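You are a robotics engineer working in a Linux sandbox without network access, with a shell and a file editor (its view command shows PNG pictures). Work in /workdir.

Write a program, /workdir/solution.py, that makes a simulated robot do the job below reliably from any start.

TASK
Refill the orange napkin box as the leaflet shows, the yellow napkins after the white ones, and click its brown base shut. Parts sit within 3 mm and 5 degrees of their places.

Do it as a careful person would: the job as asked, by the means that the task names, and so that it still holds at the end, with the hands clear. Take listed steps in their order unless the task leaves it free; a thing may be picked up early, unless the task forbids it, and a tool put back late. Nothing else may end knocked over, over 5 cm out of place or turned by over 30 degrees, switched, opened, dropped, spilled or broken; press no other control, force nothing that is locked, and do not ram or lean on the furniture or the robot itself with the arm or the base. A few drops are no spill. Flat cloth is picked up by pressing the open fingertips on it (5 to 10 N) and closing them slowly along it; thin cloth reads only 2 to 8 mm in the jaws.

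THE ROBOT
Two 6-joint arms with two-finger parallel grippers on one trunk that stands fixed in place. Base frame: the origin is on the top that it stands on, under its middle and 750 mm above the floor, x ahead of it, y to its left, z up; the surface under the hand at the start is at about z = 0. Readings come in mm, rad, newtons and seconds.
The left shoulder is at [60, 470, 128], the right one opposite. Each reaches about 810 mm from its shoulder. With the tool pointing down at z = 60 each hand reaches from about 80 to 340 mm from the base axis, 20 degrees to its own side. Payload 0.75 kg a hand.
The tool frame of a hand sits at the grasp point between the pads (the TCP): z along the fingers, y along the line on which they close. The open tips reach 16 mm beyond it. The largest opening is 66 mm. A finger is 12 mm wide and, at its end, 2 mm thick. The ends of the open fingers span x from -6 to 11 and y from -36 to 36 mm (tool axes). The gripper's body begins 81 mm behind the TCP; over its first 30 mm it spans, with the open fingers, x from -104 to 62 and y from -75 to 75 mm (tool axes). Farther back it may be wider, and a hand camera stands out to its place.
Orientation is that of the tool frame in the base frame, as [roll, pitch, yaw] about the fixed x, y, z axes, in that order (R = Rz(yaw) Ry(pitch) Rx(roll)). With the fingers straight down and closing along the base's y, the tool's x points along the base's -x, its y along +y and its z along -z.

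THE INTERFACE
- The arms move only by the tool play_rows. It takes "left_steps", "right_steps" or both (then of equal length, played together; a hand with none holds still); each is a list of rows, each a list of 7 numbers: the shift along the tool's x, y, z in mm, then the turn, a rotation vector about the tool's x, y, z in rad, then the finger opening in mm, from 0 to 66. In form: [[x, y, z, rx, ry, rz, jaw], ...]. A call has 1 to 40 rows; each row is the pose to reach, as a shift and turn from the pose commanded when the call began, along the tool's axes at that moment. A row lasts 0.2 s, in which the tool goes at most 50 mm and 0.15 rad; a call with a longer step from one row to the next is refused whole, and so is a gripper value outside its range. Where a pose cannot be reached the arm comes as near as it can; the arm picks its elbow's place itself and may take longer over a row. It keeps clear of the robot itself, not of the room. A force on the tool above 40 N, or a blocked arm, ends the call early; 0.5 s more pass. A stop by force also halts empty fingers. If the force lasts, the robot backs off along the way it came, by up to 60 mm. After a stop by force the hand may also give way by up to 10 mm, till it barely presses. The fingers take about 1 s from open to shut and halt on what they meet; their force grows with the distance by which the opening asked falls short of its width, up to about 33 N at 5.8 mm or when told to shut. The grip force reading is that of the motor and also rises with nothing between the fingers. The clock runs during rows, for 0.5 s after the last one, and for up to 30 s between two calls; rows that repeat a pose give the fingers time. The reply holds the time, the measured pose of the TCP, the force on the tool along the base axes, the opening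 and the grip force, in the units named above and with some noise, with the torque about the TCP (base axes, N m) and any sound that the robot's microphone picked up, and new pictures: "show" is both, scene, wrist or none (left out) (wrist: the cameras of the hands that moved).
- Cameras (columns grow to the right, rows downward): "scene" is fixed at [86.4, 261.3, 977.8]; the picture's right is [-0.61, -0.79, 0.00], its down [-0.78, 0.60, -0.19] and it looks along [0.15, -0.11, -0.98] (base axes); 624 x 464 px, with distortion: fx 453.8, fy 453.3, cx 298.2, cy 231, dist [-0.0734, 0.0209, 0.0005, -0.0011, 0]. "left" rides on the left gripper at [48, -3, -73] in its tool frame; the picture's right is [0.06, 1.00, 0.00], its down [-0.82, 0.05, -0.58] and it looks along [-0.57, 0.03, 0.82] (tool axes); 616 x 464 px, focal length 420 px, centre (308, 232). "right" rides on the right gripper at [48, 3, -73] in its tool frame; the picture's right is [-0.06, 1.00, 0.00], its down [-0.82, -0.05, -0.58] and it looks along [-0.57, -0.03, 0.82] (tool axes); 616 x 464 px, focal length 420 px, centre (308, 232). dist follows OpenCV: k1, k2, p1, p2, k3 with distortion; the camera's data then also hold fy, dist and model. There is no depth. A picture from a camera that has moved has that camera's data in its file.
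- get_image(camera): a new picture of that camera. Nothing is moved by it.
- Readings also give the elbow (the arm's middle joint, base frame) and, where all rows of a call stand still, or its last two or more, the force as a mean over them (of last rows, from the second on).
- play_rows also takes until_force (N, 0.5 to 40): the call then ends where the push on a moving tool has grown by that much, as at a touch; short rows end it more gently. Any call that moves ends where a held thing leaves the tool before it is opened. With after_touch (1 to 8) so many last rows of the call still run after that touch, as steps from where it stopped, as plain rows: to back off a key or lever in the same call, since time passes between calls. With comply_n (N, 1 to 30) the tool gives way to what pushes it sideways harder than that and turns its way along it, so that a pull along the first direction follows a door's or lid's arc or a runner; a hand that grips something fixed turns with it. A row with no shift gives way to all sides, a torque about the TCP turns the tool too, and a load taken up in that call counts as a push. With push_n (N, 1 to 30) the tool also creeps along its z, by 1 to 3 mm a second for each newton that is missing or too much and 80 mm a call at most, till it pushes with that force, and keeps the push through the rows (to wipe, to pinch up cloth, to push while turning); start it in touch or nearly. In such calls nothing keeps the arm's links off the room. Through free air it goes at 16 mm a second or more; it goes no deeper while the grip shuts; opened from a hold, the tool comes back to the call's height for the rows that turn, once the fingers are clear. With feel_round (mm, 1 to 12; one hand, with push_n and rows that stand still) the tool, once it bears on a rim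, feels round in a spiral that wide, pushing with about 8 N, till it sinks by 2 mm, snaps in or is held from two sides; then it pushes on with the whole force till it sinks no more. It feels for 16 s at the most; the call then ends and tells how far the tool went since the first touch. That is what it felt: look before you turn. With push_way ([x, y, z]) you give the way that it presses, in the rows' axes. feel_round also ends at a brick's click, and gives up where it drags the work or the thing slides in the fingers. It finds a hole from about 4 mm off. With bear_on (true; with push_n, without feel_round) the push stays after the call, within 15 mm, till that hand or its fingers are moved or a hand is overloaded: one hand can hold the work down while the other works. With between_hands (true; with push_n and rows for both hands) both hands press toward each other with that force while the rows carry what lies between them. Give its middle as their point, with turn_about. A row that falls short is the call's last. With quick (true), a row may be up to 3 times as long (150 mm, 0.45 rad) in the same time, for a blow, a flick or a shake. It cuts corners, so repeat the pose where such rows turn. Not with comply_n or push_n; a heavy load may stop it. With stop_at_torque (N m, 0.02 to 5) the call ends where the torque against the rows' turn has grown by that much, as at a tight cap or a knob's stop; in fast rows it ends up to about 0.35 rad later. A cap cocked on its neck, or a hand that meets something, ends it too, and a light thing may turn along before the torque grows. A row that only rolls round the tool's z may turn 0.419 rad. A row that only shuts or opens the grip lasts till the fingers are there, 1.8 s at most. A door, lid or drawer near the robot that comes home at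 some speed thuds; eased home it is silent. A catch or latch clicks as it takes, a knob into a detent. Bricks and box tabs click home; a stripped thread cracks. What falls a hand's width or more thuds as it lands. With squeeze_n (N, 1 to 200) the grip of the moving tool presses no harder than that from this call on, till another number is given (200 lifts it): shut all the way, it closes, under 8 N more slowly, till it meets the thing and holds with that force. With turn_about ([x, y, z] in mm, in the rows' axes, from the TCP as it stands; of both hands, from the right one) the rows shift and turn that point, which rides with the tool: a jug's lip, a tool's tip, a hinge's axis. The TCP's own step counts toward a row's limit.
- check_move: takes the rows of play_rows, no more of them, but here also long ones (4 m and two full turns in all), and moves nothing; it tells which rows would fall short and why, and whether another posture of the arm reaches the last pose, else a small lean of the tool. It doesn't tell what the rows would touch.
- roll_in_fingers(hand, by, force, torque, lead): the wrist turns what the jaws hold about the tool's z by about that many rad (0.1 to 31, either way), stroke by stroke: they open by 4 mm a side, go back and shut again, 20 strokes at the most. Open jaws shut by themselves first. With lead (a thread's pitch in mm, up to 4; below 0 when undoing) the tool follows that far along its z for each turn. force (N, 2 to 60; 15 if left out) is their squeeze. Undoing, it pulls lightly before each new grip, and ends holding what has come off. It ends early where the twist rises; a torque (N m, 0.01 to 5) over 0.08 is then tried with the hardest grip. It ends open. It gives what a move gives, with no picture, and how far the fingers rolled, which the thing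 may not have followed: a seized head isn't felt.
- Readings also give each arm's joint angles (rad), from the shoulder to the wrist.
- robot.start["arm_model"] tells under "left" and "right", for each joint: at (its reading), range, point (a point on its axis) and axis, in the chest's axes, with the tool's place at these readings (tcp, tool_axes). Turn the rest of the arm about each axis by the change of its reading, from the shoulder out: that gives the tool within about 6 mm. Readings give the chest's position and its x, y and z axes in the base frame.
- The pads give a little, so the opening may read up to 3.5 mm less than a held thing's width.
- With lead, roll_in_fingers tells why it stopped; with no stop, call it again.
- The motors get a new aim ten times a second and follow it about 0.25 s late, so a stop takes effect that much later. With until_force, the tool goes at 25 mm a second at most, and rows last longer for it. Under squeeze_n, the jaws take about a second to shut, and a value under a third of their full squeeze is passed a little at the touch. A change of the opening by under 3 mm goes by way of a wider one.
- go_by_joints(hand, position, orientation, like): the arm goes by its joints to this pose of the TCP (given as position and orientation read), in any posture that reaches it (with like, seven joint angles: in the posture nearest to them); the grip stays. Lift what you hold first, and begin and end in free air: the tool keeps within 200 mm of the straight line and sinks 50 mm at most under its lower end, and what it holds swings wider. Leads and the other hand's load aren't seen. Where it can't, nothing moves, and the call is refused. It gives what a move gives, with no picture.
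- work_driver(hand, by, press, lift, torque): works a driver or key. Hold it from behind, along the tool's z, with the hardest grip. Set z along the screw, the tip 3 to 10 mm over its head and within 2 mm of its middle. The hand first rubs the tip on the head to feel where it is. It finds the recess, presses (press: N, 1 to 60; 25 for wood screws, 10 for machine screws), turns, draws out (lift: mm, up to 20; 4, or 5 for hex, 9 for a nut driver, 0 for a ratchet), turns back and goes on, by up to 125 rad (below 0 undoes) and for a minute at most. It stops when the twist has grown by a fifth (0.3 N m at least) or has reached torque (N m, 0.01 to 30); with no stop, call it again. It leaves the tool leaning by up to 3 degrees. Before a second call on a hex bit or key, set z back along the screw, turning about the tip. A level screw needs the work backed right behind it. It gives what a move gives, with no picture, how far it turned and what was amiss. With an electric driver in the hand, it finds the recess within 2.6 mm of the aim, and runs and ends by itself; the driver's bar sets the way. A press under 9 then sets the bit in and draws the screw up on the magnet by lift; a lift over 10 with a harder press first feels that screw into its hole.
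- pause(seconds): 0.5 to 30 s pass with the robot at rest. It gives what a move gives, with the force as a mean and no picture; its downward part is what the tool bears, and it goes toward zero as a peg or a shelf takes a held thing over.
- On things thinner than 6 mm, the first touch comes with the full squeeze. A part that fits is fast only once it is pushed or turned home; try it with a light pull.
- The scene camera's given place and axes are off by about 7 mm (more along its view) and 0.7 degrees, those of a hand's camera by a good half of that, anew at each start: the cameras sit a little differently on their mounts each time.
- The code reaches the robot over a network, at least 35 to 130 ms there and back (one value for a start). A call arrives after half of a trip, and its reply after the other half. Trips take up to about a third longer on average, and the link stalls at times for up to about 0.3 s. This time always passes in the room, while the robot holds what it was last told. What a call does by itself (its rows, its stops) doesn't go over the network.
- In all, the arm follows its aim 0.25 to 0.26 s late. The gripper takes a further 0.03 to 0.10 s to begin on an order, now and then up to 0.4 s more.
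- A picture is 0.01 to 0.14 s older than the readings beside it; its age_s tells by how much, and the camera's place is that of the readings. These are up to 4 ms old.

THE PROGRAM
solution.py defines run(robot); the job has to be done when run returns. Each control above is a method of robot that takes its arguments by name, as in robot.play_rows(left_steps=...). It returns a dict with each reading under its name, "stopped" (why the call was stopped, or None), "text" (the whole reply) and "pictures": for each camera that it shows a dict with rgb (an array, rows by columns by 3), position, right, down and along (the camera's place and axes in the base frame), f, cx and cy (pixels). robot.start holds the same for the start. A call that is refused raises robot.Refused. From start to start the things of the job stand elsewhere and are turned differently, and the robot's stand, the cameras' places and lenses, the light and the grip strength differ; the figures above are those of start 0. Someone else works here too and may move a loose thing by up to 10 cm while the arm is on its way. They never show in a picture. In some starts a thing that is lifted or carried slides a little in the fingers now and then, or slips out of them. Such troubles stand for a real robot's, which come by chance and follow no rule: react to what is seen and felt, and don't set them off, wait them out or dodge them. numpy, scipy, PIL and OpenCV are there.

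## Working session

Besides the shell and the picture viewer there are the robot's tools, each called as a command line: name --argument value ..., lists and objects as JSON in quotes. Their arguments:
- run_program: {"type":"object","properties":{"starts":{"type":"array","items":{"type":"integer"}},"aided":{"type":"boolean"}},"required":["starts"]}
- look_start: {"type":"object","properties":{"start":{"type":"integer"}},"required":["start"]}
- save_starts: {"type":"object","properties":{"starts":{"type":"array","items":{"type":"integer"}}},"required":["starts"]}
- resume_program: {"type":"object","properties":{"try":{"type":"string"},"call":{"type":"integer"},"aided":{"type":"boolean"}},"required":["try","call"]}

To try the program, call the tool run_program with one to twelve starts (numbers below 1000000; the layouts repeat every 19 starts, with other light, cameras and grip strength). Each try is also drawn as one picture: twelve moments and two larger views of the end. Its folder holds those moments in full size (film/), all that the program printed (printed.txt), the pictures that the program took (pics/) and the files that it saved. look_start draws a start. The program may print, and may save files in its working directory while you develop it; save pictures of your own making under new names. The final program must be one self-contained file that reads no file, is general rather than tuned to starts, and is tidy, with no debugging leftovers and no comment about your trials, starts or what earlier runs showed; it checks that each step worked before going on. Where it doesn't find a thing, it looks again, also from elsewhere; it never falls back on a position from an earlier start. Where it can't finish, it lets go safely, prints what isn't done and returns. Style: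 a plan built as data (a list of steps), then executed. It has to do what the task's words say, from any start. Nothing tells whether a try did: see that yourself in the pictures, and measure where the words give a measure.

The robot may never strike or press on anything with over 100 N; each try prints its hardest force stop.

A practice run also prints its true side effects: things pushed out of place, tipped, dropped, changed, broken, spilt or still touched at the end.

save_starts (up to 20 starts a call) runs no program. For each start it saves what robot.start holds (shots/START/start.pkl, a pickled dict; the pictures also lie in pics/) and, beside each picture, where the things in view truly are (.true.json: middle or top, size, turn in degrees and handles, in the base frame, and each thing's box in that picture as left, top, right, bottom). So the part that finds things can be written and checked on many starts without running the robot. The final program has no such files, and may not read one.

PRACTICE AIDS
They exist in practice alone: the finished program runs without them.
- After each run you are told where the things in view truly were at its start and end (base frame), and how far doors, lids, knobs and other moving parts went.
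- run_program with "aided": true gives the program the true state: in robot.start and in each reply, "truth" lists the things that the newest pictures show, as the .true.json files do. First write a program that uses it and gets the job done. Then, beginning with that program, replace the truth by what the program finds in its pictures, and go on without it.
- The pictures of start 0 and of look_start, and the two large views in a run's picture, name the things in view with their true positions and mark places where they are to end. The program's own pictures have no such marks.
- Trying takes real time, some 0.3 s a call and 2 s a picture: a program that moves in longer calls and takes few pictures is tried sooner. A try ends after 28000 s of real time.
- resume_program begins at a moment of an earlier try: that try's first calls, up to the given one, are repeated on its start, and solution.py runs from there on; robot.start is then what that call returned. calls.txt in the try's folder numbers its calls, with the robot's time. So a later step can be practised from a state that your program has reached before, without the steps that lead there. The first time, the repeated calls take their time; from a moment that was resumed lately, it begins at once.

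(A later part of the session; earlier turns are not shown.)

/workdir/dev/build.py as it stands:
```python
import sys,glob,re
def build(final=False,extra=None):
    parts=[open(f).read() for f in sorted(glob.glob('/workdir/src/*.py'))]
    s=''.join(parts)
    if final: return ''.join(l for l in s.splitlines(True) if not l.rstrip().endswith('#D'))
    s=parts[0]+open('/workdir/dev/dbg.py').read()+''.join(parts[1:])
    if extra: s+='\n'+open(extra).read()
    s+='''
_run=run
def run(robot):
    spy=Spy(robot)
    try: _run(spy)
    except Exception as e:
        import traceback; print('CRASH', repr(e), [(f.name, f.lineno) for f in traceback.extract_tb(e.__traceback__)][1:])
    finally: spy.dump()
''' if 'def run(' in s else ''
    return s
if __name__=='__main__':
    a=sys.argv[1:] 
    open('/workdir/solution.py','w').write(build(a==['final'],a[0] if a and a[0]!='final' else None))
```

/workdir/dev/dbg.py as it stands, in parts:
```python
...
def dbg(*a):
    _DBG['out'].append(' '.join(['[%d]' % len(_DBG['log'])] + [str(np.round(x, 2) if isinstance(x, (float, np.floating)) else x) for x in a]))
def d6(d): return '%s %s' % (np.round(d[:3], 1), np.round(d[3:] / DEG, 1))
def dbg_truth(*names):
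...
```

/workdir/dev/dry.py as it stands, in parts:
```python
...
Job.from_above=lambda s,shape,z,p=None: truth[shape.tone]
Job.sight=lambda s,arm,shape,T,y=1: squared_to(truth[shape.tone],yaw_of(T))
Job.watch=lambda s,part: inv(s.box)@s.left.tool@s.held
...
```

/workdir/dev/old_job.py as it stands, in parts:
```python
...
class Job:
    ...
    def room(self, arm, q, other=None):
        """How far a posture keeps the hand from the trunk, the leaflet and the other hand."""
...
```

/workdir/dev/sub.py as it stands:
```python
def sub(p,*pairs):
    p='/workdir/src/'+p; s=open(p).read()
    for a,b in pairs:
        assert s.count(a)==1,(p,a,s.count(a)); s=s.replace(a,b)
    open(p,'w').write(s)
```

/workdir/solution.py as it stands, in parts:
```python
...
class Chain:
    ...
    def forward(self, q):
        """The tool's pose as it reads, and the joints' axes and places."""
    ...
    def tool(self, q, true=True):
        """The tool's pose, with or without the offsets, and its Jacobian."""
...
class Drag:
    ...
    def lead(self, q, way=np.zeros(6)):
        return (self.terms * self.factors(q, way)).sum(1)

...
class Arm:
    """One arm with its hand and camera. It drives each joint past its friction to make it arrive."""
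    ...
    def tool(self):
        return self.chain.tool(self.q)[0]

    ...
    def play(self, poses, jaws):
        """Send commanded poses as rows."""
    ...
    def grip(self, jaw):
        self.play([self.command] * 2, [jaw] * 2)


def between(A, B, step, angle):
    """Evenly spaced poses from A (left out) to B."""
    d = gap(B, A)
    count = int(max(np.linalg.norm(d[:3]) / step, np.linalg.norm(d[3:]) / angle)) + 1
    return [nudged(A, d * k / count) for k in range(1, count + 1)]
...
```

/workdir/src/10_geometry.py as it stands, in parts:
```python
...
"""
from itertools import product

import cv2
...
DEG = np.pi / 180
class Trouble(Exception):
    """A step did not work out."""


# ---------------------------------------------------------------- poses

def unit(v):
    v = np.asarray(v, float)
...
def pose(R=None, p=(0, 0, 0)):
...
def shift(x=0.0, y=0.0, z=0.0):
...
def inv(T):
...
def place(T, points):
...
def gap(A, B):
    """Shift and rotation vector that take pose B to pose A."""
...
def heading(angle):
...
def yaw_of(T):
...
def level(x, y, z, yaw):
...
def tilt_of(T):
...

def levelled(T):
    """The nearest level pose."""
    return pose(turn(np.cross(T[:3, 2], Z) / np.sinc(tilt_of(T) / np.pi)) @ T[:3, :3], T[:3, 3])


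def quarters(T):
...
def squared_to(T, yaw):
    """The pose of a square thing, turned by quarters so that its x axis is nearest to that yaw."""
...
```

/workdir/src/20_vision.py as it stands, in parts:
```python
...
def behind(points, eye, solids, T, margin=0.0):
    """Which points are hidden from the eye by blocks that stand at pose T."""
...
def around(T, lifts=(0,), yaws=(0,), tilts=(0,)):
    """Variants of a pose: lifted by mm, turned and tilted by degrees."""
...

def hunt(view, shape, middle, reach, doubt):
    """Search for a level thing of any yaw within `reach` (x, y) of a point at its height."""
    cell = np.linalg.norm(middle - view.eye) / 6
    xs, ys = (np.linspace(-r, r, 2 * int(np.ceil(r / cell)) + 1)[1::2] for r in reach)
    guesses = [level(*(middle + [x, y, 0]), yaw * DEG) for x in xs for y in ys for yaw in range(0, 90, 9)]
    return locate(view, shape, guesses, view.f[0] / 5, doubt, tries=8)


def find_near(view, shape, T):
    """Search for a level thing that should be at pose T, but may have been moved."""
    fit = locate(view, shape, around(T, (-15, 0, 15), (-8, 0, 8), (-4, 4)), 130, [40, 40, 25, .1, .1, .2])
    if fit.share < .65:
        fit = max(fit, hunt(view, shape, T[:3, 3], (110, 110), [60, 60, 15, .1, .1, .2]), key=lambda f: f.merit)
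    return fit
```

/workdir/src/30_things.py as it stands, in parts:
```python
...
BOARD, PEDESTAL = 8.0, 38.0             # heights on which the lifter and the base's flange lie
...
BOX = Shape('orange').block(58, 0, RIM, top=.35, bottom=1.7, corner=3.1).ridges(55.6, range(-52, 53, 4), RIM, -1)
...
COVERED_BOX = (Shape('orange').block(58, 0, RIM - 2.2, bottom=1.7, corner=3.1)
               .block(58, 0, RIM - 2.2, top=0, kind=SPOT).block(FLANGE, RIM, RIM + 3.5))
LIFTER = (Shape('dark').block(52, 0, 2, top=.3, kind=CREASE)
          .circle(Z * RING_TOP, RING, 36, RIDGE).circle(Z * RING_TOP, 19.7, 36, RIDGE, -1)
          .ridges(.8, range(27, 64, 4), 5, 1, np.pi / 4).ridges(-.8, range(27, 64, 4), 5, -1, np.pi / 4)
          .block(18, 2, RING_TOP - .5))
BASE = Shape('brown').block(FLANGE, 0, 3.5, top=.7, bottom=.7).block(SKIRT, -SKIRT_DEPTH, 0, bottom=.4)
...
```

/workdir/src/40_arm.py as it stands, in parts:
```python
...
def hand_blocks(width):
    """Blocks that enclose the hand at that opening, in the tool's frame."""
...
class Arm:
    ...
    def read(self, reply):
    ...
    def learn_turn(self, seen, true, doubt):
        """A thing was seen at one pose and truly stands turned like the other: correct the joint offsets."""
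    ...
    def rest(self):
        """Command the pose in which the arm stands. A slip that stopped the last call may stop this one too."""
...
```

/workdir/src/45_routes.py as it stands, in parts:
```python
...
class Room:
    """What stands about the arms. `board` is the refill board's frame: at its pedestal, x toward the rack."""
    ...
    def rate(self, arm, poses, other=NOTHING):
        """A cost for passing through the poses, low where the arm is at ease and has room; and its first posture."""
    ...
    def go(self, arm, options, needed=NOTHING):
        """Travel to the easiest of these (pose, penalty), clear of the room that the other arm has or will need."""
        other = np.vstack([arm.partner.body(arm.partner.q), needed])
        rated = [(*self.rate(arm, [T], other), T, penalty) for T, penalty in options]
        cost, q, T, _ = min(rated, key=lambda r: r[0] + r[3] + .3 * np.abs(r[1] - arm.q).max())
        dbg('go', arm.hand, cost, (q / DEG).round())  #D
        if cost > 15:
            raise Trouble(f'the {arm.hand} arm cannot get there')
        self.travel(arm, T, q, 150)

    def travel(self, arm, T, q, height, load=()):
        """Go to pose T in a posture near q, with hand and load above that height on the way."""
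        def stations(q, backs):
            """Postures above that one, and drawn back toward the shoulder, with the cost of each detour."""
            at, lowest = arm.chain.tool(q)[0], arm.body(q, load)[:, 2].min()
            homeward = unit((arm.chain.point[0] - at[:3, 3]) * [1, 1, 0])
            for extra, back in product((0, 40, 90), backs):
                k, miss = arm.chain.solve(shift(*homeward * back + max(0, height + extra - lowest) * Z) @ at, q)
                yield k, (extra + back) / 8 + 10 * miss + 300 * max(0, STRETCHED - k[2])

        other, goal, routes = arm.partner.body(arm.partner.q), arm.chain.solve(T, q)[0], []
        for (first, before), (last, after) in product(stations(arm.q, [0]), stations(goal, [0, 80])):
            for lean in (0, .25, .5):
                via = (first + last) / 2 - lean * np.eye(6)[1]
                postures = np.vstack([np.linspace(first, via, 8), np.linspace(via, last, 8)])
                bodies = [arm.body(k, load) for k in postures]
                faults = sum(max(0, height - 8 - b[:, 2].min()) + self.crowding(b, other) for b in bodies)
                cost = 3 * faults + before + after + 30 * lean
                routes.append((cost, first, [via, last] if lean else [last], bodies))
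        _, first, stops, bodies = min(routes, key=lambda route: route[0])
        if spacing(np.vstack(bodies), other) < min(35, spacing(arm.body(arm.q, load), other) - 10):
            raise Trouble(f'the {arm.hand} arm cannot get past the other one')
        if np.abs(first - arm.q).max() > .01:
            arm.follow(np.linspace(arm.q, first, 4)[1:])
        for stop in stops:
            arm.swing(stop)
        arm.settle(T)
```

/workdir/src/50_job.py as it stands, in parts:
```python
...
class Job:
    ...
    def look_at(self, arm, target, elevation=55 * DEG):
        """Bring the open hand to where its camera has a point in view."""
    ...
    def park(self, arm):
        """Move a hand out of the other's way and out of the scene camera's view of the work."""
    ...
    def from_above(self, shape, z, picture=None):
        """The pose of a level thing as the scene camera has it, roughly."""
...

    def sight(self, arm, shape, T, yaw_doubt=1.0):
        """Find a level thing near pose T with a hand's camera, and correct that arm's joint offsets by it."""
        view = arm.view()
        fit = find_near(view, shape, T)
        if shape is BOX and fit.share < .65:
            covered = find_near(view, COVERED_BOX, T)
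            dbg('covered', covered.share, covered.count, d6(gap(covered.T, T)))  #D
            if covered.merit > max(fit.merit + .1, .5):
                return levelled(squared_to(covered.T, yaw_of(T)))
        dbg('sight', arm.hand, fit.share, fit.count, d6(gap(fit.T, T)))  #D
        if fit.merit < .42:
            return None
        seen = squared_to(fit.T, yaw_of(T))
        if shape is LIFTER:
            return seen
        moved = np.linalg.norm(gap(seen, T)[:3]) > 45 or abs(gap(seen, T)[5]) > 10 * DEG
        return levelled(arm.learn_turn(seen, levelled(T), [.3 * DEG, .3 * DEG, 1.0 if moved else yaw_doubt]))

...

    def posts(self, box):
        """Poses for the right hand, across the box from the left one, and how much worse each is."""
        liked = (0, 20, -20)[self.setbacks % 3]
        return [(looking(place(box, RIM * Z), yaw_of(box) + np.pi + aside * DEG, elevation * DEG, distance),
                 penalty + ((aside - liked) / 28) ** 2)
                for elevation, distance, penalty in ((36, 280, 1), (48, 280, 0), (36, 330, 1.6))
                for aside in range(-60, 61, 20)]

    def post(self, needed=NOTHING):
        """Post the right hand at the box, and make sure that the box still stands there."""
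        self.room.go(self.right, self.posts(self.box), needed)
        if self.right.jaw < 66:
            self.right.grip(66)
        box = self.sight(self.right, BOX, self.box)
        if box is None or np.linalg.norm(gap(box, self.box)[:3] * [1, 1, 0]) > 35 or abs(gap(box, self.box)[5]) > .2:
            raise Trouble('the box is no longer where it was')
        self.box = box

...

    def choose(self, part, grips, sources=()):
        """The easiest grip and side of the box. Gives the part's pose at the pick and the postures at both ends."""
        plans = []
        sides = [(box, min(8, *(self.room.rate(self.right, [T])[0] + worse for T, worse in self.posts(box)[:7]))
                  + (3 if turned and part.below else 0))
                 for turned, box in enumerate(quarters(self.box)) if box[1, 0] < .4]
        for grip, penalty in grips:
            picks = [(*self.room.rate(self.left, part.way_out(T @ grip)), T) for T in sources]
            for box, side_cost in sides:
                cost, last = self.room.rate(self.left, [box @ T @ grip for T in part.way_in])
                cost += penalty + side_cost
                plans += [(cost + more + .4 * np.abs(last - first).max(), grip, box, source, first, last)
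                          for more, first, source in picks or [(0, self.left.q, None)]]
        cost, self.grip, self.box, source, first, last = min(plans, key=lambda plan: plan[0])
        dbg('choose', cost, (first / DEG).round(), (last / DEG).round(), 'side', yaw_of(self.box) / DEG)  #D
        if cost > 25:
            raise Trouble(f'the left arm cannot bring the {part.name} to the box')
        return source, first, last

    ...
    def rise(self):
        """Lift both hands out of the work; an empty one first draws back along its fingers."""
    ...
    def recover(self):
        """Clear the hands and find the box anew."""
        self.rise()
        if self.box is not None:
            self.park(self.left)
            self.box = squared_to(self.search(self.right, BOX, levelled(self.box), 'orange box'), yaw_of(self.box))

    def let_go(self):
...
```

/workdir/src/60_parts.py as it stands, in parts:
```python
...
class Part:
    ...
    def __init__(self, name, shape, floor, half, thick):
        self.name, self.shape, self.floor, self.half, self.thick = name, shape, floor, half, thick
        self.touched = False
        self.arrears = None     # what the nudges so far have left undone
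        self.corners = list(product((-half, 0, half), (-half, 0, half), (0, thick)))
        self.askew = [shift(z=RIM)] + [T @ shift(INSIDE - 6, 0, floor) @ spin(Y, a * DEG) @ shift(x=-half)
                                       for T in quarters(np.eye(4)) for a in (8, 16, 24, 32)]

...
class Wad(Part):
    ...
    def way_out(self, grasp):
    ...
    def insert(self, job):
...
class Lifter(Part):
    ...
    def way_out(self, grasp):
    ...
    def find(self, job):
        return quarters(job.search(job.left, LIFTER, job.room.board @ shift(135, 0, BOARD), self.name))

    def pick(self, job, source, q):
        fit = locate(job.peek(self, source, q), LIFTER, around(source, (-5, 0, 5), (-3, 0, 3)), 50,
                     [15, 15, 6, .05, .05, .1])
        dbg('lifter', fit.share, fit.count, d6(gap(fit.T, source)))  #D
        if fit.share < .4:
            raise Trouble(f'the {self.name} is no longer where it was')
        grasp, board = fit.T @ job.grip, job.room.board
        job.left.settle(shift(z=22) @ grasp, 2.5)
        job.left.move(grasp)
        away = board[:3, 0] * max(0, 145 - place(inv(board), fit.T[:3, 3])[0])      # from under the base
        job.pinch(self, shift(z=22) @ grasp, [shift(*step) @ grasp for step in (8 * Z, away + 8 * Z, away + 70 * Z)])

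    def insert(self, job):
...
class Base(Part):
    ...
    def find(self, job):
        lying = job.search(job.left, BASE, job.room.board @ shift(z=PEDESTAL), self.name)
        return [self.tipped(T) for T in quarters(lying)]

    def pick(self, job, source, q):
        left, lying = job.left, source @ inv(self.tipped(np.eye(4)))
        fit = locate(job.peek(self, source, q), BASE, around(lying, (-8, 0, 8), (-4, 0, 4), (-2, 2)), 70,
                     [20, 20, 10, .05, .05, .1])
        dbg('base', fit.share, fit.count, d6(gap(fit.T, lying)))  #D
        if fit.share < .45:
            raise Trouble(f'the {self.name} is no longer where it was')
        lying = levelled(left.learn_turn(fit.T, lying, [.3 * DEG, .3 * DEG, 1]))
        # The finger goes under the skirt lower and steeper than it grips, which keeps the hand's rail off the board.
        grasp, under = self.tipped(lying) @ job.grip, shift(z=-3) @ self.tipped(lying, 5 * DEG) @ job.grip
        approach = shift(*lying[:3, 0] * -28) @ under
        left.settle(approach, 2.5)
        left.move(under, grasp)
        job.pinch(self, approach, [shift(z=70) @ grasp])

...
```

```bash
cd /workdir && export OMP_NUM_THREADS=1 OPENBLAS_NUM_THREADS=1 && tail -9 /tmp/dry_before.txt | cut -c1-220; cat > /tmp/e.py <<'EOF'
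exec(open('/workdir/dev/sub.py').read())
sub('10_geometry.py',
('''    """A step did not work out."""
''','''    """A step did not work out."""


class OutOfReach(Trouble):
    """An arm has no way to a place, and has not set out for it."""
'''),
("from itertools import product\n","from contextlib import suppress\nfrom itertools import product\n"),
('''def levelled(T):
    """The nearest level pose."""
''','''def levelled(T, within=np.pi):
    """The nearest level pose, if the tilt is within that angle."""
    if tilt_of(T) > within:
        return T
'''))
sub('20_vision.py',
('''def hunt(view, shape, middle, reach, doubt):
    """Search for a level thing of any yaw within `reach` (x, y) of a point at its height."""
''','''def hunt(view, shape, middle, reach, doubt, lifts=(0,), tilts=(0,)):
    """Search for a thing of any yaw within `reach` (x, y) of a point at its height."""
'''),
('''    guesses = [level(*(middle + [x, y, 0]), yaw * DEG) for x in xs for y in ys for yaw in range(0, 90, 9)]
''','''    guesses = [T for x, y, yaw in product(xs, ys, range(0, 90, 9))
               for T in around(level(*(middle + [x, y, 0]), yaw * DEG), lifts, (0,), tilts)]
'''),
('''        fit = max(fit, hunt(view, shape, T[:3, 3], (110, 110), [60, 60, 15, .1, .1, .2]), key=lambda f: f.merit)
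    return fit
''','''        fit = max(fit, hunt(view, shape, T[:3, 3], (110, 110), [60, 60, 15, .1, .1, .2]), key=lambda f: f.merit)
    return fit


def find_fallen(view, shape, T):
    """Search around pose T for a thing that may lie aslant or on top of another."""
    return hunt(view, shape, T[:3, 3] * [1, 1, 0], (110, 110), [60, 60, 20, .2, .2, .2], (8, 35, 62), (-18, 0, 18))
'''))
sub('45_routes.py',
("raise Trouble(f'the {arm.hand} arm cannot get there')","raise OutOfReach(f'the {arm.hand} arm cannot get there')"),
("raise Trouble(f'the {arm.hand} arm cannot get past the other one')","raise OutOfReach(f'the {arm.hand} arm cannot get past the other one')"))
s=open('/workdir/src/50_job.py').read()
a=s.index("    def sight(self"); b=s.index("    def posts(self")
s=s[:a]+'''    def sight_level(self, arm, shape, T, yaw_doubt=1.0):
        """Find a level thing near pose T with a hand's camera, and correct that arm's joint offsets by it."""
        view = arm.view()
        fit = find_near(view, shape, T)
        if shape is BOX and fit.share < .65:
            covered = find_near(view, COVERED_BOX, T)
            dbg('covered', covered.share, covered.count, d6(gap(covered.T, T)))  #D
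            if covered.merit > max(fit.merit + .1, .5):
                return levelled(squared_to(covered.T, yaw_of(T)))
        dbg('sight', arm.hand, fit.share, fit.count, d6(gap(fit.T, T)))  #D
        if fit.merit < .42:
            return None
        seen = squared_to(fit.T, yaw_of(T))
        moved = np.linalg.norm(gap(seen, T)[:3]) > 45 or abs(gap(seen, T)[5]) > 10 * DEG
        return levelled(arm.learn_turn(seen, levelled(T), [.3 * DEG, .3 * DEG, 1.0 if moved else yaw_doubt]))

    def sight_loose(self, arm, shape, T):
        """Find a part near pose T with a hand's camera, however it lies."""
        view = arm.view()
        fit = find_near(view, shape, T)
        if fit.share < .65:
            fit = max(fit, find_fallen(view, shape, T), key=lambda f: f.merit)
        dbg('sight', arm.hand, fit.share, fit.count, d6(gap(fit.T, T)), fit.T[:3, 3])  #D
        dbg_truth('lifter', 'brown')  #D
        return fit.T if fit.merit > .48 else None

    def spots(self, shape, likely):
        """Where to look for a thing: at its likely poses, where the scene camera suggests, then round about."""
        yield from likely
        self.park(self.right)
        self.park(self.left)
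        yield self.from_above(shape, likely[0][2, 3])
        for aside in ((-70, 70), (70, 70), (70, -70), (-70, -70)):
            yield shift(*aside) @ likely[0]

    def search(self, arm, shape, likely, name, sight):
        for spot in self.spots(shape, likely):
            with suppress(OutOfReach):
                self.look_at(arm, spot[:3, 3] + 20 * Z)
                found = sight(arm, shape, spot)
                if found is not None:
                    return found
        raise Trouble(f'the {name} is not to be seen')

    def seek(self, part, usual):
        """Find a part that lies about: below where it has left the fingers, or in its usual place."""
        likely = [usual]
        if part.lost_at is not None:
            self.park(self.right)
            likely.insert(0, shift(*part.lost_at, usual[2, 3]))
        return self.search(self.left, part.shape, likely, part.name, self.sight_loose)

    def survey(self):
        """Find the box and the base, on whose pedestal the refill board's frame is set."""
        picture = None if self.setbacks else self.robot.start['pictures']['scene']
        box, base = self.from_above(BOX, 0, picture), squared_to(self.from_above(BASE, PEDESTAL, picture), np.pi / 2)
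        self.room = Room(shift(z=-base[2, 3]) @ base)
        for arm in (self.left, self.right):
            arm.rest()
        sight = partial(self.sight_level, yaw_doubt=.8 * DEG)
        self.box = self.search(self.right, BOX, [box], 'orange box', sight)
        base = squared_to(self.search(self.left, BASE, [base], 'brown base', sight), np.pi / 2)
        self.room.board = shift(z=-PEDESTAL) @ base
        dbg('offsets', self.left.chain.offsets / DEG, self.right.chain.offsets / DEG)  #D

'''+s[b:]
open('/workdir/src/50_job.py','w').write(s)
sub('10_geometry.py',("from itertools import product\n","from functools import partial\nfrom itertools import product\n"))
sub('50_job.py',
("box = self.sight(self.right, BOX, self.box)","box = self.sight_level(self.right, BOX, self.box)"),
("""            self.box = squared_to(self.search(self.right, BOX, levelled(self.box), 'orange box'), yaw_of(self.box))
""","""            box = self.search(self.right, BOX, [levelled(self.box)], 'orange box', self.sight_level)
            self.box = squared_to(box, yaw_of(self.box))
"""),
('''        """Clear the hands and find the box anew."""
        self.rise()
''','''        """Note where a part may have left the fingers, clear the hands and find the box anew."""
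        if self.way_back and self.left.jaw == 0:
            self.way_back[0].lost_at = (self.left.tool @ self.held)[:2, 3]
        self.rise()
'''),
('''    def choose(self, part, grips, sources=()):
''','''    def hindrance(self, part, points, margin):
        """A cost for those of the points that lie in or under the table, the box or the base, unless that is the part."""
        things = [(BOX.solids, self.box), (BASE.solids, self.room.board @ shift(z=PEDESTAL))]
        under = sum(behind(points, 1e5 * Z, solids, T, margin) for solids, T in things if solids is not part.shape.solids)
        return 3 * np.sqrt(np.count_nonzero(under + (points[:, 2] < -4)))

    def choose(self, part, grips, sources=()):
'''),
('''            picks = [(*self.room.rate(self.left, part.way_out(T @ grip)), T) for T in sources]
''','''            picks = [(*self.room.rate(self.left, part.way_out(T @ grip)), T,
                      self.hindrance(part, place(T @ grip, hand), 0)) for T in sources]
'''),
('''        plans = []
''','''        plans = []
        hand = np.vstack([list(product(*np.linspace(low, high, 5).T)) for low, high in hand_blocks(part.gape)])
'''),
('''                plans += [(cost + more + .4 * np.abs(last - first).max(), grip, box, source, first, last)
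                          for more, first, source in picks or [(0, self.left.q, None)]]
''','''                plans += [(cost + more + bumps + .4 * np.abs(last - first).max(), grip, box, source, first, last)
                          for more, first, source, bumps in picks or [(0, self.left.q, None, 0)]]
'''))
sub('60_parts.py',
('''        self.touched = False
''','''        self.touched, self.lost_at = False, None
'''),
("quarters(job.search(job.left, LIFTER, job.room.board @ shift(135, 0, BOARD), self.name))","quarters(job.seek(self, job.room.board @ shift(135, 0, BOARD)))"),
('''        grasp, board = fit.T @ job.grip, job.room.board
''','''        grasp, edges = fit.T @ job.grip, place(fit.T, LIFTER.rows[:, :3]) + 10 * Z
'''),
('''        away = board[:3, 0] * max(0, 145 - place(inv(board), fit.T[:3, 3])[0])      # from under the base
''','''        away = min((heading(angle * DEG) * far for far in range(0, 60, 5) for angle in range(0, 360, 20)),
                   key=lambda way: job.hindrance(self, edges + way, 10) + np.linalg.norm(way) / 12)    # from under the base
'''),
('''        lying = job.search(job.left, BASE, job.room.board @ shift(z=PEDESTAL), self.name)
''','''        lying = levelled(job.seek(self, job.room.board @ shift(z=PEDESTAL)), 2.5 * DEG)
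'''),
("levelled(left.learn_turn(fit.T, lying, [.3 * DEG, .3 * DEG, 1]))","levelled(left.learn_turn(fit.T, lying, [.3 * DEG, .3 * DEG, 1]), 2.5 * DEG)"))
EOF
python3 /tmp/e.py && sed -i 's/^Job.sight=lambda s,arm,shape,T,y=1:/Job.sight_level=Job.sight_loose=lambda s,arm,shape,T,yaw_doubt=1:/' dev/dry.py && time python3 dev/dry.py - > /tmp/dry_after.txt 2>&1; diff /tmp/dry_before.txt /tmp/dry_after.txt | cut -c1-220
```

```text
10 (236,-81) arm 92 w:l/trave.swing trunk 148 l:l/trave.follo leaf 23 b:l/move.follo rack 4 b:l/settl.follo elbow 25 s | 280/37/0 330/36/0 280/49/0  g1@-114 g0@-114 g0@-114 
11 (175,-116) arm 89 l:l/settl.follo trunk 89 l:l/trave.follo leaf 15 b:l/move.follo rack 4 b:l/settl.follo elbow 25 s | 280/37/0 330/36/0 280/49/0  g5@-84 g2@-84 g1@-84 
12 (229,-112) arm 89 l:l/settl.follo trunk 77 l:l/trave.follo leaf 5 w:l/trave.swing rack 1 b:l/settl.follo elbow 25 s | 280/37/0 330/36/-20 280/49/0  g1@-121 g0@-31 g2@-121 
13 (259,-107) arm 92 w:l/trave.swing trunk 161 l:l/trave.follo leaf 4 b:l/move.follo rack 1 b:l/settl.follo elbow 25 s | 280/37/0 330/36/0 280/49/0  g1@-125 g1@-125 g2@-125 
14 (339,-72) arm 92 w:l/trave.swing trunk 226 s:r/trave.swing leaf -12 y:l/move.follo rack 1 b:l/settl.follo elbow 25 s | 280/37/0 330/36/0 280/49/0  g3@-112 g0@-112 g2@-112 
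15 (254,-29) arm 92 w:l/trave.swing trunk 165 l:l/trave.follo leaf -4 l:l/move.follo rack 1 b:l/settl.follo elbow 25 s | 280/37/0 330/36/0 280/49/0  g1@-100 g0@-100 g0@-100 
16 (334,-40) arm 92 w:l/trave.swing trunk 216 s:r/trave.swing leaf -6 w:l/move.follo rack 3 b:l/settl.follo elbow 25 s | 280/37/0 330/36/0 280/49/0  g1@-82 g0@-82 g0@-82 
17 (224,-131) arm 92 y:l/trave.swing trunk 134 l:l/trave.follo leaf 6 w:l/trave.swing rack 4 b:l/settl.follo elbow 25 s | 280/37/0 330/36/0 280/49/0  g1@-101 g0@-101 g0@-101 
18 (268,-55) arm 92 w:l/trave.swing trunk 108 b:l/trave.follo leaf -11 l:l/move.follo rack 28 l:l/move.follo elbow 25 s | 280/37/0 330/36/0 280/49/0  g1@-128 g0@-128 g5@-38 
2c2
<  1 (273,-48) arm 92 w:l/trave.swing trunk 168 l:l/trave.follo leaf -20 l:l/move.follo rack 2 b:l/settl.follo elbow 25 s | 280/37/0 330/36/0 280/49/0  g1@-103 g1@-103 g0@-103 
---
>  1 (273,-48) arm 92 w:l/trave.swing trunk 168 l:l/trave.follo leaf -18 l:l/move.follo rack 2 b:l/settl.follo elbow 25 s | 280/37/0 330/36/0 280/49/0  g1@-103 g1@-103 g0@-103 
7c7
<  6 (270,-95) arm 86 b:l/trave.swing trunk 75 y:l/move.follo leaf -18 l:l/move.follo rack 2 b:l/settl.follo elbow 25 s | 280/37/0 330/36/0 280/49/0  g0@-55 g0@-55 g1@-55 
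---
>  6 (270,-95) arm 86 b:l/trave.swing trunk 75 y:l/move.follo leaf -17 l:l/move.follo rack 2 b:l/settl.follo elbow 25 s | 280/37/0 330/36/0 280/49/0  g0@-55 g0@-55 g1@-55 
19c19
< 18 (268,-55) arm 92 w:l/trave.swing trunk 108 b:l/trave.follo leaf -11 l:l/move.follo rack 28 l:l/move.follo elbow 25 s | 280/37/0 330/36/0 280/49/0  g1@-128 g0@-128 g5@-38 
---
> 18 (268,-55) arm 92 w:l/trave.swing trunk 108 b:l/trave.follo leaf -9 l:l/move.follo rack 28 l:l/move.follo elbow 25 s | 280/37/0 330/36/0 280/49/0  g1@-128 g0@-128 g5@-38 
real	2m10.600s
user	2m10.384s
sys	0m0.152s
```

```bash
cd /workdir && cat > dev/drop.py <<'EOF'

DROP = {'lifter plate', 'brown base'}
_swing = Arm.swing
def swing(self, q, splits=2):
    import sys
    f = sys._getframe(1)
    if self.hand == 'left' and self.jaw == 0 and f.f_code.co_name == 'travel' and f.f_back.f_code.co_name == 'load':
        part = f.f_back.f_locals['part']
        if part.name in DROP:
            DROP.discard(part.name)
            rng = np.random.default_rng(int(self.robot.start['pictures']['scene']['rgb'].sum()) + len(DROP))
            frac = rng.uniform(.25, 1.05)
            qq = self.q + frac * (q - self.q)
            n = int(max(np.linalg.norm(self.chain.forward(qq)[0][:3, 3] - self.reading[:3, 3]) / 30, np.abs(qq - self.q).max() / .1)) + 3
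            poses = []
            for k in np.linspace(self.q, qq, n)[1:]:
                poses += between(poses[-1] if poses else self.command, self.chain.forward(k + self.drag.lead(k))[0], 48, .14)
            poses = poses[:40]
            self.play(poses, [0] * (len(poses) - 2) + [66] * 2)
            self.grip(0)
            dbg('DROPPED', part.name, frac, self.tool[:3, 3])
            raise Trouble('test drop of the ' + part.name)
    return _swing(self, q, splits)
Arm.swing = swing
EOF
python3 dev/build.py dev/drop.py && python3 -c "import ast;ast.parse(open('solution.py').read())"
```

```text
(no output)
```

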